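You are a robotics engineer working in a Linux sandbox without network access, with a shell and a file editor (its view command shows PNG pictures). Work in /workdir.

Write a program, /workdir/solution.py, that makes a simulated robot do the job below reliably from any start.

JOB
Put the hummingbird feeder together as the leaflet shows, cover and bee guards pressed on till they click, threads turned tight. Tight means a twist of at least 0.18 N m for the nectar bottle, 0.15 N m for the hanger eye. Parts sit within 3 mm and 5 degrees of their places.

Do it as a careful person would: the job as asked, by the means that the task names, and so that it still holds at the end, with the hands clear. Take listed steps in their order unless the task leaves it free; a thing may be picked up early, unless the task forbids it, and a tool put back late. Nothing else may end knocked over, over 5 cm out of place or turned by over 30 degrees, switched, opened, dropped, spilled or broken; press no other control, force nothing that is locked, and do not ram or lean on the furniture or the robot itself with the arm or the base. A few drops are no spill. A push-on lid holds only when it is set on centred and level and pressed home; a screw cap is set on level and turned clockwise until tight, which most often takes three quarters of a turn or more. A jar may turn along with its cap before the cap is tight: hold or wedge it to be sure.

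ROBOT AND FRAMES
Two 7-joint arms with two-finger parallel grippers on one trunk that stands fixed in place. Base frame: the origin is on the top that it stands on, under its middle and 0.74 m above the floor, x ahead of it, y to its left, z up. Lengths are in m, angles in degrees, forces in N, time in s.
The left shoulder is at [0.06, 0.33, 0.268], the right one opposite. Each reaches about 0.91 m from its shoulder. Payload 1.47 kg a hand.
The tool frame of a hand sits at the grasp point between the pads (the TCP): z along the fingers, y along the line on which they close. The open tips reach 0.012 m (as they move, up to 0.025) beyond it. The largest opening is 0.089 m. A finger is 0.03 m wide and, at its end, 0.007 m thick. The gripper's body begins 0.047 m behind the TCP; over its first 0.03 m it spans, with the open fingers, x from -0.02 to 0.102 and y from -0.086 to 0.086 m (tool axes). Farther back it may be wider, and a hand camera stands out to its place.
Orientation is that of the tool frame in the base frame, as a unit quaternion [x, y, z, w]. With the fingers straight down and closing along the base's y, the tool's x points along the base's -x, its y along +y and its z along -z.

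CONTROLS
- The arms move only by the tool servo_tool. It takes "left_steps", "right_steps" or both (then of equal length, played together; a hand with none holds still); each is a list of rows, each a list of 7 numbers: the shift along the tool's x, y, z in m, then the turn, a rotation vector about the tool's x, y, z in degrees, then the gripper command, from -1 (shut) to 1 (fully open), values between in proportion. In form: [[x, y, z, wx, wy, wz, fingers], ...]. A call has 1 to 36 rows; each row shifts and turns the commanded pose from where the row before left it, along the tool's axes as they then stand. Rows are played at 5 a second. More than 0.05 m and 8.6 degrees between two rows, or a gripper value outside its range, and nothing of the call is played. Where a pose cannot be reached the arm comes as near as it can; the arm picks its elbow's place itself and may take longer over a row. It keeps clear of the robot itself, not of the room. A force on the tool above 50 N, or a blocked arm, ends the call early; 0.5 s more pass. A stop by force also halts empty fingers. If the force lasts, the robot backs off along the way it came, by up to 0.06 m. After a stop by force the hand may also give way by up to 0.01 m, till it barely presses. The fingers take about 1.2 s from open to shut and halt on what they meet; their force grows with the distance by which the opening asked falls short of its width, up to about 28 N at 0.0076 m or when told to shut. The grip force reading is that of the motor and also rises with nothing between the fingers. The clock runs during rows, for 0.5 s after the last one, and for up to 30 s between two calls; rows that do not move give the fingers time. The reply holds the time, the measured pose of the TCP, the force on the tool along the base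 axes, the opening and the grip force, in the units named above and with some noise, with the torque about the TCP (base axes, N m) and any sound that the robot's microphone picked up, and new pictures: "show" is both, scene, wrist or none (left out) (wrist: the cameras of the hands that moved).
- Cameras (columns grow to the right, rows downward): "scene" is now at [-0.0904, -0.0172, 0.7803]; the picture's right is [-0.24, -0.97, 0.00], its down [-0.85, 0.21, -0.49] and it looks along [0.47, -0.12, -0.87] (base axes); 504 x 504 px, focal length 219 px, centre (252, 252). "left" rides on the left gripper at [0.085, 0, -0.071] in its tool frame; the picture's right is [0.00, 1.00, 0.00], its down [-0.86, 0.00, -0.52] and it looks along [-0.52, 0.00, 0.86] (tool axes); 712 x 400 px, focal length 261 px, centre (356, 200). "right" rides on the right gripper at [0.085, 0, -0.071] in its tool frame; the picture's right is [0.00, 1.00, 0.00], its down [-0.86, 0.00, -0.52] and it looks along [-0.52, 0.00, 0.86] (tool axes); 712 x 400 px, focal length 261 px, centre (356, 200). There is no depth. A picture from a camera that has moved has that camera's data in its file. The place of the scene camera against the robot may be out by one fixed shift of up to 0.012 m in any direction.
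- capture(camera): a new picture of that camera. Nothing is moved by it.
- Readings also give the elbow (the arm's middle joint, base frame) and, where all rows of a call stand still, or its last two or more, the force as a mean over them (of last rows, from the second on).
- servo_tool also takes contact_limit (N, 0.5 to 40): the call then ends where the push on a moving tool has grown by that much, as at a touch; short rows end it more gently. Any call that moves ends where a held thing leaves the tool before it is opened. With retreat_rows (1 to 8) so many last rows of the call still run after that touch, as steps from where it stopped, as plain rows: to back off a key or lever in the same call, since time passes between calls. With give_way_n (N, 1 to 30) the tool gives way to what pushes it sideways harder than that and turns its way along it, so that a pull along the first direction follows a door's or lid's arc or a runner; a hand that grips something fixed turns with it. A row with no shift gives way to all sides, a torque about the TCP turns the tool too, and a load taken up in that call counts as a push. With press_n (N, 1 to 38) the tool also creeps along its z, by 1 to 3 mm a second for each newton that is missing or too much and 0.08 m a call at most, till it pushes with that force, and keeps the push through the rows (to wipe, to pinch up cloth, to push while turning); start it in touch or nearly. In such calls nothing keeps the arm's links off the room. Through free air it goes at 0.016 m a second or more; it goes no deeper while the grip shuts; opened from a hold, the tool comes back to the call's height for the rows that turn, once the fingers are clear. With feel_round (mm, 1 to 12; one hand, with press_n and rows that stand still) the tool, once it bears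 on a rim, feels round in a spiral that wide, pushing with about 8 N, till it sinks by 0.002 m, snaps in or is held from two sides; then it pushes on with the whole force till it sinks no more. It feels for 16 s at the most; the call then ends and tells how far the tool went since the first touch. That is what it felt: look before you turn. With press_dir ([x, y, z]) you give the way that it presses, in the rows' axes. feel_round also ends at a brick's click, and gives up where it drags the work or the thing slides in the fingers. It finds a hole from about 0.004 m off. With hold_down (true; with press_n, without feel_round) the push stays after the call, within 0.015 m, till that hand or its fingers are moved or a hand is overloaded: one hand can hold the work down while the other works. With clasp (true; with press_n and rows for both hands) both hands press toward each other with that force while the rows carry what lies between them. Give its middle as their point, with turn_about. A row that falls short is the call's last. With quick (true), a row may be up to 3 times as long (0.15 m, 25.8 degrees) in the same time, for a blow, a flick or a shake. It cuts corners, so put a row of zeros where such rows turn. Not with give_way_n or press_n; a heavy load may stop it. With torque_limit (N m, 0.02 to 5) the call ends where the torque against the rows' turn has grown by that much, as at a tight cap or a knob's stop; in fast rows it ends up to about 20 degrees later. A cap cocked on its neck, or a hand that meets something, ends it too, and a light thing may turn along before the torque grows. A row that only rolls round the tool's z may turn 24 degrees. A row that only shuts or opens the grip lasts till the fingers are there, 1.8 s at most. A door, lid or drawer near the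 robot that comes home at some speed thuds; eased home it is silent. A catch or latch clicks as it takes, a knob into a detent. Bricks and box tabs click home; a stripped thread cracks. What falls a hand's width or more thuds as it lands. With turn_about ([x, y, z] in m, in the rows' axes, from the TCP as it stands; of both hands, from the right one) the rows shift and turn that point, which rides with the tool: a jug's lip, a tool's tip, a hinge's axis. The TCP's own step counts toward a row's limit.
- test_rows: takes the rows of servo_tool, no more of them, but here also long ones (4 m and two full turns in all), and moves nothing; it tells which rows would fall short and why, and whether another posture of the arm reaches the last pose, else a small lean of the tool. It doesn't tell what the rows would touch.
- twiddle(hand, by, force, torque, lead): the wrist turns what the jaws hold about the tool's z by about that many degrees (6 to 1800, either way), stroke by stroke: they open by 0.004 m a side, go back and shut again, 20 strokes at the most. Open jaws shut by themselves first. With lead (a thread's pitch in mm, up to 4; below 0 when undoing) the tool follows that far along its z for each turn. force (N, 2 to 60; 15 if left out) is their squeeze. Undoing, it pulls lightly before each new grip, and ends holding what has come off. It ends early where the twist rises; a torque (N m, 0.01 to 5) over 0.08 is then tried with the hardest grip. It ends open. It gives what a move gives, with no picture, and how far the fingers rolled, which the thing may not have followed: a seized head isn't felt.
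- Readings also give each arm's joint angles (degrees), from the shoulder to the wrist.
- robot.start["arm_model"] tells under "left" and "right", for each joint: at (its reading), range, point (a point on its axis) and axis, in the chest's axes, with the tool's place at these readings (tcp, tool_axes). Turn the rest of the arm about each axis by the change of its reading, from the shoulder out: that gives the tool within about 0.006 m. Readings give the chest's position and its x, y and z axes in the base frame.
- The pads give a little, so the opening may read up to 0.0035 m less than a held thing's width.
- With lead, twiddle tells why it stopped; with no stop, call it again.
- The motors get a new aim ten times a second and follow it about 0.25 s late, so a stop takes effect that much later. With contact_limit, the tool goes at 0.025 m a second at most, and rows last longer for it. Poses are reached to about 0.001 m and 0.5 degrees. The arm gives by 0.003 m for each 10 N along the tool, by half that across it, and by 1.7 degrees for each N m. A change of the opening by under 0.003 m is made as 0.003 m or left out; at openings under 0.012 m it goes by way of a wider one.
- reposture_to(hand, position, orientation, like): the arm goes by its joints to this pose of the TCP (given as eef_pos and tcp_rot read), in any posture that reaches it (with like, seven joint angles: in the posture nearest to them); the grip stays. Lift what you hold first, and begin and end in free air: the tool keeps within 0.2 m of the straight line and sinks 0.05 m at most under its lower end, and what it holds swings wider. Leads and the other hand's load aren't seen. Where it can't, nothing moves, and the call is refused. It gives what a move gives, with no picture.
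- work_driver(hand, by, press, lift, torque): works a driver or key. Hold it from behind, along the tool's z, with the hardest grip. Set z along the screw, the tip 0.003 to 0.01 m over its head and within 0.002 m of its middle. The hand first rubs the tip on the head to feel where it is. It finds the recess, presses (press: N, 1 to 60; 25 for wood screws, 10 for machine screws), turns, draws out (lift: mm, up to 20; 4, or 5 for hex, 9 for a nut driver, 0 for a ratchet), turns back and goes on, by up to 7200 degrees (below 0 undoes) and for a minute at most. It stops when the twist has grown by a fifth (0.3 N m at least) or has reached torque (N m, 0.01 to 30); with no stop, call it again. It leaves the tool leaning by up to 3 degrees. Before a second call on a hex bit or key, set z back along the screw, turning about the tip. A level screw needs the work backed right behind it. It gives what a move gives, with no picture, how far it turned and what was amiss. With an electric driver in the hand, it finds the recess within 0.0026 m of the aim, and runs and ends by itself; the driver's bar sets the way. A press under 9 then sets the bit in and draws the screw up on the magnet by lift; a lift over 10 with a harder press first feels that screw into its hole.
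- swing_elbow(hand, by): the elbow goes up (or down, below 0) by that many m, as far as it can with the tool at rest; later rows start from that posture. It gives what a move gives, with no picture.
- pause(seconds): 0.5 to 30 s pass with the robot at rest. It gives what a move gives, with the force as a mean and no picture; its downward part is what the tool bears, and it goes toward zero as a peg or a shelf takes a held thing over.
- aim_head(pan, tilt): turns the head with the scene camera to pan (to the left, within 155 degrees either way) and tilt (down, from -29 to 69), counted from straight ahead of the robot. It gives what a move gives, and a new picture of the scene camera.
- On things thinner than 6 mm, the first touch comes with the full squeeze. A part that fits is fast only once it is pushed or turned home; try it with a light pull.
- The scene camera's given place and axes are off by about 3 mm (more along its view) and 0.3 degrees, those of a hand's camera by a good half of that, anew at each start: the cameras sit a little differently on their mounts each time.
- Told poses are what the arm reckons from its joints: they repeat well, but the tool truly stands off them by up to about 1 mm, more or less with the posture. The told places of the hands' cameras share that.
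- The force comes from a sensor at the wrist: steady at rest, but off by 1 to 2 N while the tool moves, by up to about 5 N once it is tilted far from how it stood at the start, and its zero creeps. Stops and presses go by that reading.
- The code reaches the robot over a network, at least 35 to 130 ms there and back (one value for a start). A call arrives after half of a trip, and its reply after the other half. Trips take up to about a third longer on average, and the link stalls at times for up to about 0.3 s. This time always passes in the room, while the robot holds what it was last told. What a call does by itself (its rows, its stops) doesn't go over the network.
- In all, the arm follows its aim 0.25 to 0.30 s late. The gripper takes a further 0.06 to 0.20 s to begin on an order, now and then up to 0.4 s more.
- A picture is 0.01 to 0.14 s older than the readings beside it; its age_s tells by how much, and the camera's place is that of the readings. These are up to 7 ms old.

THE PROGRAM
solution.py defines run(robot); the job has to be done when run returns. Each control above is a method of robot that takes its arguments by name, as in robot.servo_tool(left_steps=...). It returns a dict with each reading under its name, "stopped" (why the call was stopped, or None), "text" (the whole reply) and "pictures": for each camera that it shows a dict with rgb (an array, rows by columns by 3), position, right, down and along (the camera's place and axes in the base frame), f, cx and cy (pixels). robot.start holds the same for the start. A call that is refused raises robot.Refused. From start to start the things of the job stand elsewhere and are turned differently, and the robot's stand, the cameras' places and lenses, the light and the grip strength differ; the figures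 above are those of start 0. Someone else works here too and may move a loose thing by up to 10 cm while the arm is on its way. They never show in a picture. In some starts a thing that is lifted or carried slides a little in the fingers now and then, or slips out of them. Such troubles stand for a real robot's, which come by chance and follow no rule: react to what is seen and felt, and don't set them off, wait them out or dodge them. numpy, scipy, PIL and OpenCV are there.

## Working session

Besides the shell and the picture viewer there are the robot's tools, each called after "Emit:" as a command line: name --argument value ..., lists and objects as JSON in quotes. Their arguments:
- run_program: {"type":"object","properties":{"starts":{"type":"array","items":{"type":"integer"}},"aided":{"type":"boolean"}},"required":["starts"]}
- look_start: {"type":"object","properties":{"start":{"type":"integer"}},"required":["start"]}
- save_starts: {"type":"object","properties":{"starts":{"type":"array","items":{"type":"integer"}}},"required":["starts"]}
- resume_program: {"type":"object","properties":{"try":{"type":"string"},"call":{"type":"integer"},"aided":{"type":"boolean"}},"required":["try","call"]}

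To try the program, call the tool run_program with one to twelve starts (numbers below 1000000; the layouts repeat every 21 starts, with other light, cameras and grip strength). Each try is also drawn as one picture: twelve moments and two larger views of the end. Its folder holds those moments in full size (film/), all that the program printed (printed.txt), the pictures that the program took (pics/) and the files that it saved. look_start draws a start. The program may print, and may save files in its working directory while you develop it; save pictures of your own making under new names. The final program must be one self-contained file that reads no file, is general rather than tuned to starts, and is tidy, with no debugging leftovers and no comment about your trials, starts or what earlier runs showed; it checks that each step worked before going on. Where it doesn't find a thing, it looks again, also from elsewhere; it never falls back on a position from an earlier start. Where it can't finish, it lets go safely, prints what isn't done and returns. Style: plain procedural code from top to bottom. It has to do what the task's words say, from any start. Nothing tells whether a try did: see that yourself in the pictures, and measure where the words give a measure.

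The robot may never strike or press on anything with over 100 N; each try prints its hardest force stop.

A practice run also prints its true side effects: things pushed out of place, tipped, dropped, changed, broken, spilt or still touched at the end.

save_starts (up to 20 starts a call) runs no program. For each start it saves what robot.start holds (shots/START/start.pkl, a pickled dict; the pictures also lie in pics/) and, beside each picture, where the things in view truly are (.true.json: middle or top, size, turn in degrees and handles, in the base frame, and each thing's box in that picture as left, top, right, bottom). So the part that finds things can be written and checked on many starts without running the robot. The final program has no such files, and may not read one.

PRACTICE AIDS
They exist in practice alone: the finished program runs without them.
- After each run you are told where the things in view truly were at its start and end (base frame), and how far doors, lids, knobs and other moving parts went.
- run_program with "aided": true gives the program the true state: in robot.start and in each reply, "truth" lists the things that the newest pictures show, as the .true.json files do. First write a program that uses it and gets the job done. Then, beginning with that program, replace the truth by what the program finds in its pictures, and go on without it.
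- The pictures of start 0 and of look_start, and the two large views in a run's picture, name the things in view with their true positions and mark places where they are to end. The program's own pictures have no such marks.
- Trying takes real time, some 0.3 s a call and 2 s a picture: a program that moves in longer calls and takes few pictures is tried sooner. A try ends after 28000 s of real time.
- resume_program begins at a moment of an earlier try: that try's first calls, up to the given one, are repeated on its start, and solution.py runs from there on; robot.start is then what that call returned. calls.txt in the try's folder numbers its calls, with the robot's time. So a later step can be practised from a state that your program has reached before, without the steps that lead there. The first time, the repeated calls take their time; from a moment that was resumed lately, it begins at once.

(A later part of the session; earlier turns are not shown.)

```bash
cd /workdir; wc -l src/*.py; ls; tail -30 tmp/fake_a.txt
```

```text
   87 src/00_head.py
  143 src/10_arm.py
   58 src/20_parts.py
  120 src/30_view.py
   76 src/35_room.py
  156 src/40_find.py
  251 src/45_measure.py
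  254 src/50_space.py
  245 src/55_grips.py
  258 src/60_move.py
  428 src/70_work.py
 2076 total
__pycache__
dev
pics
runs
shots
solution.py
src
start0
tmp
72 ok n=15 t=780 cpu=36 high=0.27 shifts=6 search=0  {'the cover slipped out of the fingers': 1, 'the flower slipped out of the fingers': 1, 'the flower is not where it was': 1, 'the eye slipped out of the fingers': 1}
73 FAIL n=0 t=892 cpu=60 high=0.00 shifts=0 search=12  {'the basin is nowhere to be seen': 12}
74 ok n=15 t=707 cpu=35 high=0.27 shifts=6 search=0  
75 ok n=15 t=676 cpu=29 high=0.32 shifts=2 search=0 {'fixed': -0.001} {'the guard needs another grip': 1}
76 ok n=15 t=669 cpu=29 high=0.27 shifts=4 search=0  
77 ok n=15 t=705 cpu=32 high=0.27 shifts=5 search=0  {'the flower slipped out of the fingers': 1}
78 ok n=15 t=730 cpu=36 high=0.28 shifts=4 search=0 {'fixed': -0.006} 
79 ok n=15 t=662 cpu=38 high=0.42 shifts=2 search=0  {'the cover needs another grip': 1}
80 ok n=15 t=656 cpu=30 high=0.27 shifts=4 search=0  
81 ok n=15 t=641 cpu=30 high=0.27 shifts=3 search=0  
82 ok n=15 t=674 cpu=28 high=0.27 shifts=3 search=0 {'fixed': -0.006} 
83 ok n=15 t=743 cpu=54 high=0.49 shifts=6 search=0  {'the bottle slipped out of the fingers': 1, 'the eye slipped out of the fingers': 1}
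84 ok n=15 t=691 cpu=31 high=0.65 shifts=4 search=0  {'the guard needs another grip': 1}
85 ok n=15 t=671 cpu=28 high=0.27 shifts=4 search=0  
86 ok n=15 t=735 cpu=34 high=0.27 shifts=6 search=0  {'the flower needs another grip': 1}
87 ok n=15 t=642 cpu=23 high=0.27 shifts=2 search=0 {'fixed': -0.002} 
88 ok n=15 t=744 cpu=53 high=0.27 shifts=5 search=0  {'the guard needs another grip': 1, 'the right arm cannot make room': 1}
89 ok n=15 t=683 cpu=29 high=0.27 shifts=4 search=0  
90 ok n=15 t=702 cpu=34 high=0.42 shifts=4 search=0  
91 ok n=15 t=670 cpu=40 high=0.27 shifts=3 search=0  
92 ok n=15 t=663 cpu=28 high=0.27 shifts=4 search=0  
93 ok n=15 t=729 cpu=36 high=0.27 shifts=7 search=0  {'the flower needs another grip': 1}
94 ok n=15 t=837 cpu=59 high=0.31 shifts=7 search=0  {'no free way for the right arm': 1}
95 FAIL n=0 t=114 cpu=97 high=0.33 shifts=17 search=0  {'the ring is out of reach': 12}
96 ok n=15 t=648 cpu=28 high=0.27 shifts=2 search=0  
97 ok n=15 t=704 cpu=38 high=0.31 shifts=4 search=0  {'the moat slipped out of the fingers': 1}
98 ok n=15 t=650 cpu=28 high=0.27 shifts=4 search=0  {'the bottle slipped out of the fingers': 1}
99 ok n=15 t=620 cpu=22 high=0.27 shifts=2 search=0  
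100 ok n=15 t=769 cpu=39 high=0.36 shifts=3 search=0  {'the cover cannot be mounted with this grip': 1, 'the flower cannot be mounted with this grip': 1}
101 ok n=15 t=717 cpu=32 high=0.27 shifts=6 search=0  {'the guard is not where it was': 1}
```

```bash
cd /workdir; cat src/70_work.py
```

```text
# ---------------------------------------------------------------- picking up and setting down

def replace(thing, T):
    """Puts a measured pose in the list of things."""
    exact = SimpleNamespace(kind=thing.kind, pose=T, trust=EXACT, misses=thing.misses)
    forget(thing)
    enter(exact)
    return exact


def examine(view, thing):
    """A thing as a close picture shows it, at its place or near there."""
    kind, middle = thing.kind, middle_of(thing.kind, thing.pose)
    near = sorted((flat_distance(middle_of(kind, new.pose), middle), k) for k, new in enumerate(view.sightings)
                  if new.kind == kind)
    starts = [thing.pose] + [view.sightings[k].pose for apart, k in near[:1] if apart < 0.13]
    fits = [measure(view, kind, T, 0.006) for T in starts]
    S.log('examine', kind, [(T[:2, 3] / MM, fit, shows(view, kind, T)) for T, fit in fits])  # dev
    T, fit = max(fits, key=lambda found: found[1] * (shows(view, kind, found[0]) > 0.3))
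    if fit > 0.25 and shows(view, kind, T) > 0.3:
        return replace(thing, T)
    thing.misses += 1
    if thing.misses > 1 or not near or near[0][0] > 0.03:
        forget(thing)
    raise Setback(f'the {kind} is not where it was')


def look_closer(thing):
    """Measures a thing that has only been seen from afar; gives whether that was done."""
    if thing.trust < EXACT:
        target, plans = middle_of(thing.kind, thing.pose), []
        for hand, yaw, lean, distance in product(HANDS, np.arange(0, 360, 30), (0, 30, 60), (0.22, 0.34)):
            stop = look_pose(tool_axes(yaw * DEG, lean * DEG), target, distance, 0.15)
            plans.append(plan_visit(hand, [stop], hand_shape(WIDE_OPEN)))
            if plans[-1]:
                plans[-1].cost += lean / 30 + 5 * distance
        for plan in sorted(filter(None, plans), key=preference)[:1]:
            set_fingers(plan.hand, WIDE_OPEN)
            travel(plan.hand, plan.postures)
            return examine(look(plan.hand), thing) is not None
        forget(thing)
        return True
    return False


def pick_up(thing, plan):
    hand, kind, grip = plan.hand, thing.kind, plan.stops[2]
    set_fingers(hand, WIDE_OPEN)
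    travel(hand, plan.postures)
    for looks_left in (3, 2, 1, 0):
        before, thing = thing, examine(look(hand), thing)
        if stands(thing.pose) != stands(before.pose):
            raise Setback(f'the {kind} lies otherwise than it seemed')
        expected = shifted(grip, middle_of(kind, thing.pose) - middle_of(kind, before.pose))
        grips = sorted((option.tool for option in grip_options(kind, thing.pose, [plan.lean])),
                       key=lambda T: np.abs((T - expected) * [1, 1, 1, 5]).sum())
        here = next(filter(None, (plan_pick(hand, thing, T, joints(hand)) for T in grips[:3])), None)
        if here is None:
            raise Setback(f'the {kind} needs another grip')
        make_room(hand, here.postures)
        _, looking, over, grip, lifted = here.stops
        if is_at(hand, looking, 0.012, 20 * DEG) or not looks_left:
            break
        go(hand, looking)
    load = load_for(hand, thing, grip)
    thing.misses += 1
    go(hand, over, width=load.opened, rest=1)
    blocked = move(hand, grip, step=0.004, contact_limit=5)
    if blocked and tool(hand)[2, 3] > grip[2, 3] + 0.002:
        thing.trust = 0
        raise Setback(f'the fingers came down on something at the {kind}')
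    set_fingers(hand, 0)
    S.check('gripped', thing)  # dev
    if abs(opening(hand) - load.width) > min(0.0035, 0.5 * load.width):
        missed, thing.trust = opening(hand), 0
        set_fingers(hand, load.opened)
        raise Setback(f'the grip on the {kind} is {missed / MM:.0f} mm wide')
    S.held = load_for(hand, thing, tool(hand))
    forget(thing)
    go(hand, shifted(S.aim[hand], 0.012 * UP), step=0.006)
    go(hand, lifted, step=0.025)
    if kind in ('ring', 'basin'):
        examine_load(look(hand))


def examine_load(view):
    """Notes how the held part hangs; gives whether it still sits as it was gripped."""
    load = S.held
    found, fit = measure_load(view, load)
    shift = (found - load.pose)[:3, 3]
    S.log('load', load.kind, shift / MM, Rotation.from_matrix(found[:3, :3] @ load.pose[:3, :3].T).as_rotvec() / DEG, fit)  # dev
    S.check('load', load)  # dev
    if load.kind in ('ring', 'basin'):
        if fit > 0.3:
            load.pose = found
        return True
    if load.kind in ('flower', 'guard') and fit > 0.15 and np.linalg.norm(shift) < 1.5 * MM:
        load.pose = shifted(load.pose, shift * [0, 1, 0])
    return True


def release():
    load, S.held = S.held, None
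    set_fingers(load.hand, load.opened)


def lower_and_release(end):
    """Lowers the held part until the table takes it, at about this pose of the tool, and lifts the hand away."""
    hand = S.held.hand
    if not move(hand, shifted(end, 0.004 * UP), step=0.002, contact_limit=3):
        move(hand, shifted(end, -0.01 * UP), step=0.001, contact_limit=3)
    release()
    move(hand, shifted(S.aim[hand], 0.12 * UP), step=0.025)


def set_down(takers, erect):
    """Sets the held part on a free place of the table."""
    load, hand = S.held, S.held.hand
    plan = plan_setting_down(load, takers, [], erect)
    if plan is None:
        raise Setback(f'no place to set the {load.kind} down')
    travel(hand, plan.postures)
    examine_load(look(hand))
    end = plan.place @ np.linalg.inv(load.pose)
    go(hand, shifted(end, 0.025 * UP), step=0.025)
    lower_and_release(end)
    enter(SimpleNamespace(kind=load.kind, pose=plan.place, trust=2000, misses=0))
    S.check('set down', load)  # dev


def shift(thing, takers):
    """Stands a thing up or brings it to where one of the takers can grip it from above; gives whether it could."""
    plan = plan_moving(thing, takers)
    if plan:
        pick_up(thing, plan)
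        S.shifts += 1
        set_down(takers, plan.erect)
    return plan is not None


def clear_round(thing):
    """Takes away one of the loose parts that crowd a thing."""
    def apart(other):
        return flat_distance(middle_of(other.kind, other.pose), middle_of(thing.kind, thing.pose)) - RADIUS[other.kind]

    movable = [other for other in S.things if other is not thing and not (other.kind == 'basin' and S.mounted)]
    for other in sorted(movable, key=lambda other: apart(other) - HEIGHT[other.kind] * stands(other.pose))[:3]:
        if apart(other) < 0.2 and shift(other, HANDS):
            return
    raise Setback(f'the {thing.kind} is out of reach')


def fetch(kind, ports):
    """Gets a part into a hand that can mount it, gripped from above."""
    for _ in range(6):
        feeder, thing = find('basin'), find(kind)
        takers = serving_costs(kind, feeder, ports, [thing])
        if not takers:
            clear_round(feeder)
            continue
        for plan in sorted(pick_plans(thing, takers, [0]), key=preference)[:10] if stands(thing.pose) else []:
            if any(any(mounting_plans(plan.load, feeder, port, [thing])) for port in ports):
                pick_up(thing, plan)
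                return
        if not shift(thing, takers):
            thing.misses += 1
            if find(kind) is thing and not look_closer(thing):
                clear_round(thing)
    raise Setback(f'the {kind} cannot be gripped from above')


# ---------------------------------------------------------------- mounting

FEEL_OFFSETS = np.vstack([np.zeros(3), circle(1, 0, 6)[[0, 3, 1, 4, 2, 5]], circle(1.9, 0, 10)])
FEEL_STEP = {'ring': 2.5, 'cover': 2, 'flower': 1.1, 'guard': 1.1, 'bottle': 1.3, 'moat': 1.1, 'eye': 1.5}
LAST_WAY = {'ring': 0.001, 'cover': 0.006, 'flower': 0, 'guard': 0.003, 'bottle': 0.009, 'moat': 0, 'eye': 0.004}
CLICK_FORCE = {'cover': (28, 37), 'guard': (20, 28)}


def turned_to_match(view, T):
    """Of the five ways in which the feeder may be turned, the one in which the picture shows the parts on its ports."""
    turns = [T @ upright([0, 0, 0], k * FIFTH) for k in range(5)]
    scores = [sum(shows(view, kind, turned @ place) for kind, place in S.mounted if kind in ('flower', 'guard'))
              for turned in turns]
    return turns[np.argmax(np.array(scores) + [0.45, 0, 0, 0, 0])]


def examine_feeder(view, kind, port=None):
    """The feeder as a close picture shows it, or None."""
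    feeder = find('basin')
    for T in [feeder.pose] + [new.pose for new in view.sightings if new.kind == 'basin']:
        T = measure_feeder(view, upright(T[:3, 3], S.feeder_yaw), kind, port)
        if T is not None:
            T = turned_to_match(view, T) if kind in ('flower', 'guard') else T
            S.feeder_yaw = yaw_of(T[:3, 0])
            for other in known('basin'):
                forget(other)
            S.check('feeder', T)  # dev
            return replace(feeder, T)
    feeder.misses, feeder.trust = feeder.misses + 1, 0
    return None


def free_ports(kind):
    if kind not in ('flower', 'guard'):
        return [0]
    taken = [round(yaw_of(T[:3, 3]) / FIFTH) % 5 for name, T in S.mounted if name == kind]
    return [port for port in range(5) if port not in taken]


def bring_to_feeder():
    """Carries the held part to the feeder and measures its place there; gives the feeder and the part's seat."""
    load, hand = S.held, S.held.hand
    for _ in range(4):
        before = find('basin')
        before.pose = upright(before.pose[:3, 3], S.feeder_yaw)
        plans = [plan for port in free_ports(load.kind) for plan in mounting_plans(load, before, port)]
        if not plans:
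            raise Setback(f'the {load.kind} cannot be mounted with this grip')
        plan = min(plans, key=preference)
        travel(hand, plan.postures)
        view = look(hand)
        if not examine_load(view):
            raise Setback(f'the {load.kind} slid in the fingers')
        feeder = examine_feeder(view, load.kind, plan.port)
        if feeder is None:
            look('scene', yaw_of(before.pose[:3, 3]) / DEG * 0.8)
            continue
        if not S.mounted and S.setbacks < 3 and not workable(feeder):
            raise Setback('the basin stands in an awkward place')
        change = feeder.pose @ np.linalg.inv(before.pose)
        if flat_distance(feeder.pose[:3, 3], before.pose[:3, 3]) < 0.012 and abs(yaw_of(change[:3, 0])) < 8 * DEG:
            return feeder, change @ plan.seat
    raise Setback('the feeder cannot be made out')


def underside(hand):
    """The height of the held part's underside."""
    return (tool(hand) @ S.held.pose)[2, 3]


def insert(hand, kind, seat):
    """Lowers the held part over or into its mate, feeling round for the way in where it is stopped."""
    end, entry = seat @ np.linalg.inv(S.held.pose), ENTRY[kind] - SEAT[kind]
    over = shifted(end, (entry + 0.025) * UP)
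    go(hand, raised(S.aim[hand], over[2, 3]))
    go(hand, raised(over, S.aim[hand][2, 3] - 0.03), step=0.025)
    for offset in FEEL_OFFSETS * FEEL_STEP[kind] * MM:
        T = shifted(end, end[:3, :3] @ offset * [1, 1, 0])
        move(hand, shifted(T, (entry + 0.0025) * UP), step=0.004, rest=1, contact_limit=4)
        S.check('hover', seat)  # dev
        if move(hand, shifted(T, (entry - 0.006) * UP), step=0.0006, contact_limit=2.5):
            S.log('touch at', underside(hand) / MM)  # dev
            press(hand, 5, 5)
            S.log('pressed to', underside(hand) / MM)  # dev
        if underside(hand) < ENTRY[kind] - 0.0045:
            return
        press(hand, 1, 2)
        move(hand, shifted(S.aim[hand], 0.004 * UP), step=0.004)
    raise Setback(f'the {kind} does not go on')


def lower_home(hand, kind):
    """Lets a part that has gone in slide down as far as it goes lightly; gives whether that is where it should."""
    left = underside(hand) - SEAT[kind]
    if not move(hand, shifted(S.aim[hand], -(left + 0.002) * UP), step=0.001, contact_limit=3) or left > 0.002:
        press(hand, 4, 4)
    if underside(hand) > SEAT[kind] + LAST_WAY[kind] + 0.003:
        press(hand, 12, 5)
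    S.log('home at', underside(hand) / MM)  # dev
    return -0.006 < underside(hand) - SEAT[kind] < LAST_WAY[kind] + 0.003


def click_home(hand, kind, clicks):
    for force in CLICK_FORCE[kind]:
        if S.clicks == clicks:
            press(hand, force, 7)
            S.log('click?', force, S.clicks - clicks, underside(hand) / MM, S.reading[hand + '_wrist_force'])  # dev
    return S.clicks > clicks


def twist(hand):
    return S.reading[hand + '_ft_torque'][2]


def roll(hand, angle, **options):
    return move(hand, S.aim[hand] @ upright([0, 0, 0], angle * DEG), **options)


def tighten(hand, kind, idle):
    """Turns on by small steps under a firm push; gives whether the twist has come well above the one asked for."""
    reached = 0
    for force in (25,) * 7 + (36,) * 5:
        roll(hand, 3, rest=3, press_n=force)
        reached = max(reached, twist(hand) - idle)
        S.log('tighten', force, twist(hand) - idle, underside(hand) / MM)  # dev
        if reached > 1.5 * TIGHT[kind]:
            break
    return reached > 1.15 * TIGHT[kind]


def screw_tight(hand, kind, idle):
    """Turns the held part down its thread in half turns, pressing so that the feeder does not turn along."""
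    load, start = S.held, tool(hand)
    for stroke in range(14):
        stopped = any(roll(hand, 90, turn=12 * DEG, press_n=8, torque_limit=0.08) for _ in range(2))
        S.log('stroke', stopped, underside(hand) / MM, twist(hand) - idle, joints(hand) / DEG)  # dev
        cocked = stopped and stroke == 0
        if stopped and not cocked and tighten(hand, kind, idle):
            return True
        press(hand, 1, 2)
        if not cocked:
            release()
        turned = wrapped(yaw_of(start[:3, :3].T @ S.aim[hand][:3, 0]) / DEG - 90, 360) + 90
        for _ in range(2):
            roll(hand, -turned / 2, turn=22 * DEG)
        move(hand, pose(S.aim[hand][:3, 3], start[:3, :3]))
        if cocked:
            raise Setback(f'the {kind} is cocked on its thread')
        set_fingers(hand, 0)
        S.held = load
        check_hold(hand)
    return False


def put_on():
    """Mounts the held part, lets go of it and checks in a picture that it is in its place."""
    hand, kind = S.held.hand, S.held.kind
    feeder, seat = bring_to_feeder()
    clicks, idle = S.clicks, twist(hand)
    insert(hand, kind, seat)
    home = lower_home(hand, kind) or S.clicks > clicks
    if home and kind in CLICK_FORCE:
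        home = click_home(hand, kind, clicks)
    if home and kind in TIGHT and not screw_tight(hand, kind, idle):
        S.faults.append(f'tightening the {kind}')
    press(hand, 1, 4)
    if not home:
        move(hand, shifted(S.aim[hand], 0.05 * UP), step=0.005)
        raise Setback(f'the {kind} did not go home')
    release()
    move(hand, shifted(S.aim[hand], 0.06 * UP), step=0.02)
    S.mounted.append((kind, np.linalg.inv(feeder.pose) @ seat))
    S.check('mounted', kind)  # dev
    if kind == 'ring':
        S.feeder_yaw = yaw_of(seat[:3, 0])
    shown = shows(look(hand), kind, seat)
    S.log('shows', kind, shown)  # dev
    if shown < (0.2 if kind == 'ring' else 0.5):
        S.mounted.pop()
        raise Setback(f'the {kind} is not in its place')


# ---------------------------------------------------------------- the job

ORDER = ['ring', 'cover'] + ['flower'] * 5 + ['guard'] * 5 + ['bottle', 'moat', 'eye']


def recover():
    """After a setback: lifts the hands clear, puts down what is held and looks at what is under the hand."""
    for hand in HANDS:
        rise_clear(hand)
    if S.held is not None:
        set_down([S.held.hand], S.held.pose[2, 2] < -0.2)
    else:
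        set_fingers(S.last_hand, WIDE_OPEN)
        look(S.last_hand)


def persist(step, tries):
    """Does a step, beginning it again after each setback; gives whether it was done."""
    S.shifts = 0
    for S.setbacks in range(tries):
        try:
            if S.setbacks:
                recover()
            step()
            return True
        except (Setback, S.robot.Refused) as trouble:
            print(f'Setback: {trouble}.')
    return False


def place_basin():
    """Brings the basin to where every step can be done on it, unless it stands there already."""
    basin = find('basin')
    if not workable(basin):
        shift(basin, HANDS)


def mount(kind):
    S.site = find('basin').pose[:3, 3]
    if not S.mounted:
        place_basin()
    fetch(kind, free_ports(kind))
    put_on()


def let_go():
    """Leaves both hands empty and well clear of the work."""
    if S.held is not None:
        persist(recover, 3)
    if S.held is not None:
        hand = S.held.hand
        lowest = carried(tool(hand) @ S.held.pose, np.vstack(SOLIDS[S.held.kind]))[:, 2].min()
        persist(lambda: lower_and_release(shifted(tool(hand), -lowest * UP)), 1)
    for hand in HANDS:
        rise_clear(hand, 0.05)


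def run(robot):
    vars(S).update(
        robot=robot, reading=robot.start, random=np.random.default_rng(0), clicks=0, shifts=0, setbacks=0,
        things=[], mounted=[], faults=[], held=None, site=np.zeros(3), feeder_yaw=0.0, leaflet=None,
        last_hand='right', fingers=dict.fromkeys(HANDS, 1.0), upright={hand: upright_postures(hand) for hand in HANDS},
        table=np.array([[1, 0, 0.3], [0, 1, 0.25], [-1, 0, 0.15], [0, -1, 0.25]]),
        table_colour=dict.fromkeys(CAMERAS, np.full(3, 120.)),
        mount=dict.fromkeys(HANDS, CAMERA_MOUNT), mountings={hand: [] for hand in HANDS})
    S.aim = {hand: tool(hand) for hand in HANDS}
    survey()
    for kind in ORDER:
        if not persist(lambda: mount(kind), 12):
            break
    let_go()
    left_over = S.faults + ORDER[len(S.mounted):]
    print('Not done: ' + ', '.join(left_over) if left_over else 'The feeder is assembled.')
```

```bash
cd /workdir; cat src/00_head.py src/20_parts.py src/30_view.py src/40_find.py
```

```text
"""Assembles the hummingbird feeder: ring, cover, flowers, bee guards, bottle, ant moat, hanger eye.

Lengths are in metres and angles in radians unless a name or a comment says otherwise. A pose is a 4 x 4 matrix
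in the base frame. A part's own frame sits in the middle of its underside, with z up its axis.
"""
from itertools import product
from types import SimpleNamespace

import cv2
import numpy as np
from scipy import ndimage
from scipy.optimize import least_squares
from scipy.spatial.transform import Rotation

HANDS = ('left', 'right')
CAMERAS = HANDS + ('scene',)
OTHER = {'left': 'right', 'right': 'left'}
MM = 0.001
DEG = np.pi / 180
UP = np.array([0., 0, 1])
FIFTH = 72 * DEG

S = SimpleNamespace()


class Setback(Exception):
    """An attempt went wrong and has to be begun again."""


# ---------------------------------------------------------------- poses

def turn_about_axis(axis, angle):
    """Rotation matrices about a coordinate axis (0, 1, 2) for an angle or an array of angles."""
    angle = np.asarray(angle, float)
    i, j = (axis + 1) % 3, (axis + 2) % 3
    R = np.zeros(angle.shape + (3, 3))
    R[..., axis, axis] = 1
    R[..., i, i] = R[..., j, j] = np.cos(angle)
    R[..., j, i] = np.sin(angle)
    R[..., i, j] = -R[..., j, i]
    return R


def pose(position, axes=np.eye(3)):
    T = np.eye(4)
    T[:3, :3], T[:3, 3] = axes, position
    return T


def upright(position, yaw=0.0):
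    return pose(position, turn_about_axis(2, yaw))


def shifted(T, by):
    return pose(T[:3, 3] + by, T[:3, :3])


def carried(T, points):
    """Points given in the frame T, in the frame that T is given in."""
    return np.asarray(points) @ T[:3, :3].T + T[:3, 3]


def heading(yaw):
    return np.stack([np.cos(yaw), np.sin(yaw), np.zeros_like(yaw)], -1)


def yaw_of(vector):
    return np.arctan2(vector[1], vector[0])


def wrapped(angle, period=2 * np.pi):
    return (angle + period / 2) % period - period / 2


def flat_distance(a, b):
    return np.linalg.norm((np.asarray(a) - b)[..., :2], axis=-1)


def tool_axes(yaw, lean=0.0):
    """Fingers down with the camera side toward yaw; a positive lean raises the camera side."""
    return turn_about_axis(2, yaw) @ turn_about_axis(1, -lean) @ np.diag([1., -1, -1])


def circle(radius, z=0.0, n=24):
    return radius * heading(np.arange(n) * 2 * np.pi / n) + z * UP


# ---------------------------------------------------------------- the parts

def solid(*profile):
    """Points round a convex solid of revolution, from (radius, height) pairs in mm."""
    return np.vstack([circle(r, z, 48) for r, z in profile]) * MM


EYE_LOOP = np.vstack([circle(14.5, 0, 24), circle(13, 2, 24), circle(13, -2, 24)])[:, [0, 2, 1]] * MM + 39.5 * MM * UP
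RING_HOLE = [solid((61, 6))]
SOLIDS = {
    'basin': [solid((67, 0), (67, 8.5)), solid((60, 8.5), (60, 32.5), (58.5, 34))],
    'ring': [solid((90.5, 0), (90.5, 8))],
    'cover': [solid((65, 0), (65, 13), (63, 15)), solid((24.6, 15), (24.6, 36))],
    'flower': [solid((14.5, 5), (14.5, 8))],
    'guard': [solid((8, 0), (8, 11), (5.5, 14))],
    'bottle': [solid((18.5, 0), (18.5, 27)), solid((18.5, 27), (26, 43), (26, 83), (26, 127), (19, 135))],
    'moat': [solid((27, 0), (27, 14))],
    'eye': [solid((11, 0), (11, 29.5)), EYE_LOOP],
}
COLOUR = {'basin': 'red', 'ring': 'green', 'cover': 'red', 'flower': 'white', 'guard': 'yellow', 'bottle': 'red',
          'moat': 'green', 'eye': 'yellow'}
RADIUS = {kind: np.linalg.norm(np.vstack(s)[:, :2], axis=1).max() for kind, s in SOLIDS.items()}
HEIGHT = {kind: np.vstack(s)[:, 2].max() for kind, s in SOLIDS.items()}
LYING_HEIGHT = {'bottle': 26 * MM, 'eye': 11 * MM, 'guard': 8 * MM}
PORT_CIRCLE = 46 * MM
LEAFLET = np.array([0.21, 0.0965, 0.265])
LEAFLET_RIDGE = 0.056


def lying(kind, middle, direction):
    """The pose of a part on its side, with its axis toward the direction and its x axis level."""
    along = heading(direction)
    position = np.r_[middle[:2], LYING_HEIGHT[kind]] - along * HEIGHT[kind] / 2
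    return pose(position, np.column_stack([np.cross(UP, along), UP, along]))


def stands(T):
    return T[2, 2] > 0.7


def middle_of(kind, T):
    return carried(T, HEIGHT[kind] / 2 * UP)


def leaflet_faces(T):
    """The faces of the leaflet's wedge as rows (nx, ny, nz, d), with n . p + d below zero inside."""
    length, depth, height = LEAFLET
    faces = [(1, 0, 0, -length), (-1, 0, 0, -length), (0, 0, 1, -height), (0, 1, 0, -depth), (0, -1, 0, -depth),
             (0, -height, depth + LEAFLET_RIDGE, -height * depth), (0, height, depth - LEAFLET_RIDGE, -height * depth)]
    faces = np.array(faces) / np.linalg.norm(np.array(faces)[:, :3], axis=1)[:, None]
    return faces @ np.linalg.inv(T)


def inside_table(points):
    """How far points lie inside the table's nearest edge."""
    return (S.table[:, 2] - np.asarray(points)[..., :2] @ S.table[:, :2].T).min(axis=-1)


# ---------------------------------------------------------------- pictures

CAMERA_MOUNT = pose([0.085, 0, -0.071], np.array([[0, 1, 0], [-0.85627, 0, -0.51653], [-0.51653, 0, 0.85627]]).T)
MASK_STEP = 4


def project(view, points):
    d = (np.asarray(points) - view.pose[:3, 3]) @ view.pose[:3, :3]
    return view.centre + view.f * d[..., :2] / np.maximum(d[..., 2:], 1e-3)


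def rays(view, pixels):
    """Unit vectors through pixels (column, row)."""
    d = (pixels - view.centre) / view.f @ view.pose[:3, :2].T + view.pose[:3, 2]
    return d / np.linalg.norm(d, axis=-1, keepdims=True)


def on_level(view, pixels, z):
    """Where the rays through pixels come down to the height z."""
    d = rays(view, np.asarray(pixels, float))
    return view.pose[:3, 3] + d * (z - view.pose[2, 3]) / np.minimum(d[..., 2:], -1e-3)


def sample(image, pixels, outside=None):
    """An image's values at a two-dimensional array of pixels; beyond its border, outside or else the border's."""
    pixels = np.clip(pixels, -9, 9999).astype(np.float32)
    border = cv2.BORDER_REPLICATE if outside is None else cv2.BORDER_CONSTANT
    return cv2.remap(image.astype(np.float32, copy=False), pixels, None, cv2.INTER_LINEAR, borderMode=border,
                     borderValue=float(outside or 0))


def level_grid(middle, half, step):
    """A square of points round a middle, at its height; x grows with the row and y with the column."""
    ticks = np.arange(-half, half + step / 2, step)
    x, y = np.meshgrid(ticks, ticks, indexing='ij')
    return np.stack([x, y, 0 * x], -1) + middle


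def hits_spheres(origin, directions, spheres):
    to = (spheres[:, :3] - origin).astype(np.float32)
    cone = np.sqrt(np.maximum((to ** 2).sum(axis=1) - spheres[:, 3] ** 2, 0)).astype(np.float32)
    return (directions.astype(np.float32) @ to.T > cone).any(axis=-1)


def hits_faces(origins, directions, faces, margin=0.0):
    """Which rays pass through the convex body with these faces before they reach the table."""
    height = origins @ faces[:, :3].T + faces[:, 3] - margin
    rate = directions @ faces[:, :3].T
    at = -height / np.where(rate == 0, 1e-9, rate)
    enter = np.where(rate < 0, at, 0).max(axis=-1)
    leave = np.where(rate >= 0, at, 9).min(axis=-1)
    return enter < np.minimum(leave, origins[..., 2] / np.maximum(-directions[..., 2], 1e-3))


def silhouette(view, solids, T, shape=None, corner=(0, 0)):
    """The pixels that convex solids at the pose T cover, in the picture or in a window of it."""
    mask = np.zeros(shape or view.rgb.shape[:2], np.uint8)
    for points in solids:
        points = carried(T, points)
        points = points[(points - view.pose[:3, 3]) @ view.pose[:3, 2] > 0.015]
        if len(points) > 2:
            pixels = np.clip(project(view, points) - corner, -9999, 9999)
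            cv2.fillConvexPoly(mask, cv2.convexHull(np.round(pixels * 8).astype(np.int32)), 1, shift=3)
    return mask.astype(bool)


def read_view(camera, picture):
    """A picture with its camera's pose, what the robot hides in it, and its colours relative to the table's."""
    view = SimpleNamespace(camera=camera, f=picture['f'], centre=np.array([picture['cx'], picture['cy']]) - 0.5,
                           rgb=np.asarray(picture['rgb'], np.float32))
    spheres = [FIXED_SPHERES] + [standing_spheres(hand, joints(hand)) for hand in HANDS if hand != camera]
    if camera in HANDS:
        view.tool = tool(camera)
        view.pose = view.tool @ S.mount[camera]
        centres, radii, _ = arm_spheres(camera, joints(camera), finger_spheres(opening(camera)))
        spheres.append(np.column_stack([centres[0], radii]))
    else:
        view.pose = pose(picture['position'], np.array([picture['right'], picture['down'], picture['along']]).T)
    origin, spheres = view.pose[:3, 3], np.vstack(spheres)
    spheres[:, 3] += np.minimum(0.02 * np.linalg.norm(spheres[:, :3] - origin, axis=1), 0.012)
    spheres = spheres[np.linalg.norm(spheres[:, :3] - origin, axis=1) > spheres[:, 3] + 0.02]
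    rows, columns = view.rgb.shape[:2]
    pixels = np.stack(np.meshgrid(np.arange(0, columns, MASK_STEP), np.arange(0, rows, MASK_STEP)), -1) + 1.5
    directions = rays(view, pixels)
    hidden = hits_spheres(origin, directions, spheres)
    if S.leaflet is not None:
        hidden |= hits_faces(origin, directions, leaflet_faces(S.leaflet), 0.012)
    coarse = cv2.resize(view.rgb, hidden.shape[::-1], interpolation=cv2.INTER_AREA)
    greyish = (coarse.min(axis=2) > 40) & (coarse.max(axis=2) < 1.45 * coarse.min(axis=2))
    tabletop = ~hidden & (inside_table(on_level(view, pixels, 0.01)) > 0.003)
    greys = coarse[greyish & tabletop]
    if len(greys) > 30:
        S.table_colour[camera] = np.median(greys / greys.mean(axis=1)[:, None], axis=0) * np.median(greys)
    view.rgb = view.rgb / S.table_colour[camera].astype(np.float32)
    view.brightest = 255 / S.table_colour[camera][2]
    view.hidden, view.tabletop = (mask.repeat(MASK_STEP, 0).repeat(MASK_STEP, 1) for mask in (hidden, tabletop))
    return view


def strength(view, colour):
    """A mix of the colour channels that is high on things of this colour and low on the table."""
    weights = {'red': (1, -1, 0), 'green': (-1, 1.5, -0.5), 'yellow': (0, 1, -1), 'white': (0, 0, 1)}[colour]
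    return view.rgb @ np.array(weights, np.float32)


def colour_mask(view, colour):
    red, green, blue = np.moveaxis(cv2.GaussianBlur(view.rgb, (0, 0), 0.6) + 0.08, 2, 0)
    if colour == 'red':
        return (red > 1.25 * green) & (green < 1.25 * blue + 0.1 * (red - green))
    if colour == 'green':
        return (green > 1.07 * red) & (green > 1.05 * blue)
    if colour == 'yellow':
        return (green > 1.3 * blue) & (red > 0.98 * green) & (red < 2 * green)
    plain = (view.tabletop & (np.abs(red - green) + np.abs(green - blue) < 0.1 * green)).astype(np.float32)
    size = (int(view.f * 0.07 / view.pose[2, 3]) | 1,) * 2
    ground = cv2.blur(blue * plain, size) / (cv2.blur(plain, size) + 1e-4)
    least = np.clip((ground + 0.08 + view.brightest) / 2, 1.08 * ground, 1.17 * ground)
    return (blue > least) & (blue > 0.8) & (red < 1.2 * blue) & (ground > 0)


# ---------------------------------------------------------------- noticing the parts on the table

EXACT = 9999


def loose_count(kind):
    """How many parts of this kind should be lying about."""
    used = sum(k == kind for k, _ in S.mounted) + (S.held is not None and S.held.kind == kind)
    return (5 if kind in ('flower', 'guard') else 1) - used


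def solids_of(kind, colour=None):
    """A part's solids; the basin's include what has been put on it, or the pieces of one colour."""
    more = S.mounted if kind == 'basin' else []
    return SOLIDS[kind] + [carried(T, s) for k, T in more if colour in (None, COLOUR[k]) for s in SOLIDS[k]]


def coloured_area(view, kind, T, shape=None, corner=(0, 0)):
    area = silhouette(view, solids_of(kind, COLOUR[kind]), T, shape, corner)
    return area & ~silhouette(view, RING_HOLE, T, shape, corner) if kind == 'ring' else area


def grown(mask, pixels):
    return cv2.dilate(mask.astype(np.uint8), np.ones((2 * int(pixels) + 1,) * 2)) > 0


def cut_out(mask, corner, shape):
    """A window of a mask that may reach over its border."""
    shift = np.array([[1., 0, -corner[0]], [0, 1, -corner[1]]])
    return cv2.warpAffine(mask.astype(np.uint8), shift, shape[::-1], flags=cv2.INTER_NEAREST) > 0


def mean_pixel(mask):
    return np.argwhere(mask).mean(axis=0)[::-1]


def slide_onto(view, kind, T, blob, seen, corner, rounds):
    """Slides a part over the table onto a blob; gives their overlap, the share of the part in sight, and its pose."""
    height, aim = middle_of(kind, T)[2], mean_pixel(blob) + corner
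    for left in range(rounds, -1, -1):
        area = coloured_area(view, kind, T, blob.shape, corner)
        shown = area & seen
        if not blob.sum() / 4 < shown.sum() < 8 * blob.sum():
            return 0, 0, T
        if left:
            T = shifted(T, on_level(view, aim, height) - on_level(view, mean_pixel(shown) + corner, height))
    return (shown & blob).sum() / (shown | blob).sum(), shown.sum() / area.sum(), T


def has_socket(view, T):
    """Whether a red disc is dark or grey in the middle, as the cover is and the basin is not."""
    middle = sample(view.rgb[..., 0], project(view, carried(T, level_grid(0.028 * UP, 0.011, 0.002))))
    round_it = sample(view.rgb[..., 0], project(view, carried(T, circle(0.045, 0.015)[None])))
    return np.percentile(middle, 20) < 0.7 * np.median(round_it)


def explain(view, kinds, blob, seen, corner):
    """The part that looks most like a blob, or None."""
    fits, pixel = [], mean_pixel(blob) + corner
    for kind in kinds:
        T = upright(on_level(view, pixel, HEIGHT[kind] / 2) * [1, 1, 0])
        fit = slide_onto(view, kind, T, blob, seen, corner, 4)
        if kind in ('basin', 'cover') and 'cover' in kinds and has_socket(view, fit[2]) != (kind == 'cover'):
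            continue
        fits.append((fit, kind))
        if kind in ('bottle', 'eye'):
            middle, direction = on_level(view, pixel, LYING_HEIGHT[kind]), 0
            for turns in (np.arange(0, 360, 30), np.array([-10, 0, 10, 170, 180, 190]), np.arange(-6, 7, 3)):
                tries = [slide_onto(view, kind, lying(kind, middle, direction + turn * DEG), blob, seen, corner, 2)
                         for turn in turns]
                fit = max(tries, key=lambda tried: tried[0])
                middle, direction = middle_of(kind, fit[2]), yaw_of(fit[2][:3, 2])
            fits.append((fit, kind))
    if fits:
        (overlap, share, T), kind = max(fits, key=lambda fit: fit[0][0])
        distance = np.linalg.norm(T[:3, 3] - view.pose[:3, 3])
        steep = view.pose[2, 3] > (0.42 if kind == 'flower' else 0.25) * distance
        if overlap > (0.3 if kind == 'ring' else 0.45) and share > 0.5 and steep and inside_table(T[:3, 3]) > 0:
            sharpness = view.f / distance
            return SimpleNamespace(kind=kind, pose=T, trust=overlap ** 2 * share ** 3 * sharpness, misses=0)


def parts_in(view, kinds, mask, seen):
    """The parts of these kinds that the blobs of a mask can be taken for."""
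    kinds = [kind for kind in kinds if loose_count(kind) > 0]
    size = 2 * int(0.7 + (0.016 if 'ring' in kinds else 0.003) * view.f / (view.pose[2, 3] + 0.1)) + 1
    joined = cv2.morphologyEx(mask.astype(np.uint8), cv2.MORPH_CLOSE, np.ones((size, size)))
    count, labels, boxes, middles = cv2.connectedComponentsWithStats(joined)
    found = []
    for label in range(1, count * bool(kinds)):
        x, y, width, height, area = boxes[label]
        distance = np.linalg.norm(on_level(view, middles[label], 0) - view.pose[:3, 3])
        if area < max(3, (0.5 * min(RADIUS[kind] for kind in kinds) * view.f / distance) ** 2):
            continue
        margin = max(width, height) + 3
        corner, shape = np.array([x, y]) - margin, (height + 2 * margin, width + 2 * margin)
        blob, in_sight = cut_out(labels == label, corner, shape), cut_out(seen, corner, shape)
        if 'ring' not in kinds:
            blob = ndimage.binary_fill_holes(blob)
        if (blob & in_sight).any():
            found.append(explain(view, kinds, blob & in_sight, in_sight, corner))
    return [thing for thing in found if thing]


def in_plain_sight(view, points):
    """Which points of the table a camera looks down on steeply enough, and from near enough."""
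    to = points - view.pose[:3, 3]
    distance = np.linalg.norm(to, axis=-1)
    inside = (np.abs(project(view, points) / view.centre - 1) < 0.93).all(axis=-1)
    return inside & (-to[..., 2] > 0.55 * distance) & (distance < view.f / 215)


def notice(view):
    """Brings the list of things up to date with a picture, and notes in it what it shows."""
    seen, view.sightings = ~view.hidden, []
    if S.held is not None:
        seen &= ~grown(silhouette(view, SOLIDS[S.held.kind], tool(S.held.hand) @ S.held.pose), view.f / 40)
    view.clear = seen.copy()
    view.cells = in_plain_sight(view, S.cells) & (sample(seen, project(view, S.cells)[None], 0)[0] > 0.9)
    S.seen |= view.cells
    for kinds in (('basin', 'cover', 'bottle'), ('ring',), ('moat',), ('guard', 'eye'), ('flower',)):
        colour = COLOUR[kinds[0]]
        mask = colour_mask(view, colour) & seen
        mask &= grown(view.tabletop, 0.2 * view.f if colour == 'red' else 0)
        for thing in [thing for thing in S.things if thing.kind in kinds]:
            area = coloured_area(view, thing.kind, thing.pose)
            whole = np.abs(project(view, thing.pose[:3, 3]) / view.centre - 1).max() < 0.9 and seen[area].all()
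            if whole and area.sum() > 25 and not (mask & area).sum() > 0.04 * area.sum():
                forget(thing)
        for new in parts_in(view, kinds, mask, seen):
            view.sightings.append(new)
            enter(new)
        for thing in S.things:
            if thing.kind in kinds and thing.kind != 'ring':
                seen &= ~grown(silhouette(view, solids_of(thing.kind), thing.pose), 1 + view.f / 150)


def forget(thing):
    S.things = [other for other in S.things if other is not thing]


def enter(new):
    """Adds a sighting to the list, unless the thing has been seen better and has not moved since."""
    def apart(old):
        return flat_distance(middle_of(old.kind, old.pose), middle_of(new.kind, new.pose))

    def overlaps(old):
        small, large = sorted([RADIUS[old.kind], RADIUS[new.kind]])
        return COLOUR[old.kind] == COLOUR[new.kind] and apart(old) < max(0.025, large + small / 2)

    same = [old for old in S.things if overlaps(old)]
    if all(new.trust > old.trust or (new.kind == old.kind and apart(old) > 0.01 + 3 / new.trust) for old in same):
        new.misses = max([old.misses for old in same], default=0)
        S.things = [old for old in S.things if not overlaps(old)] + [new]
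```

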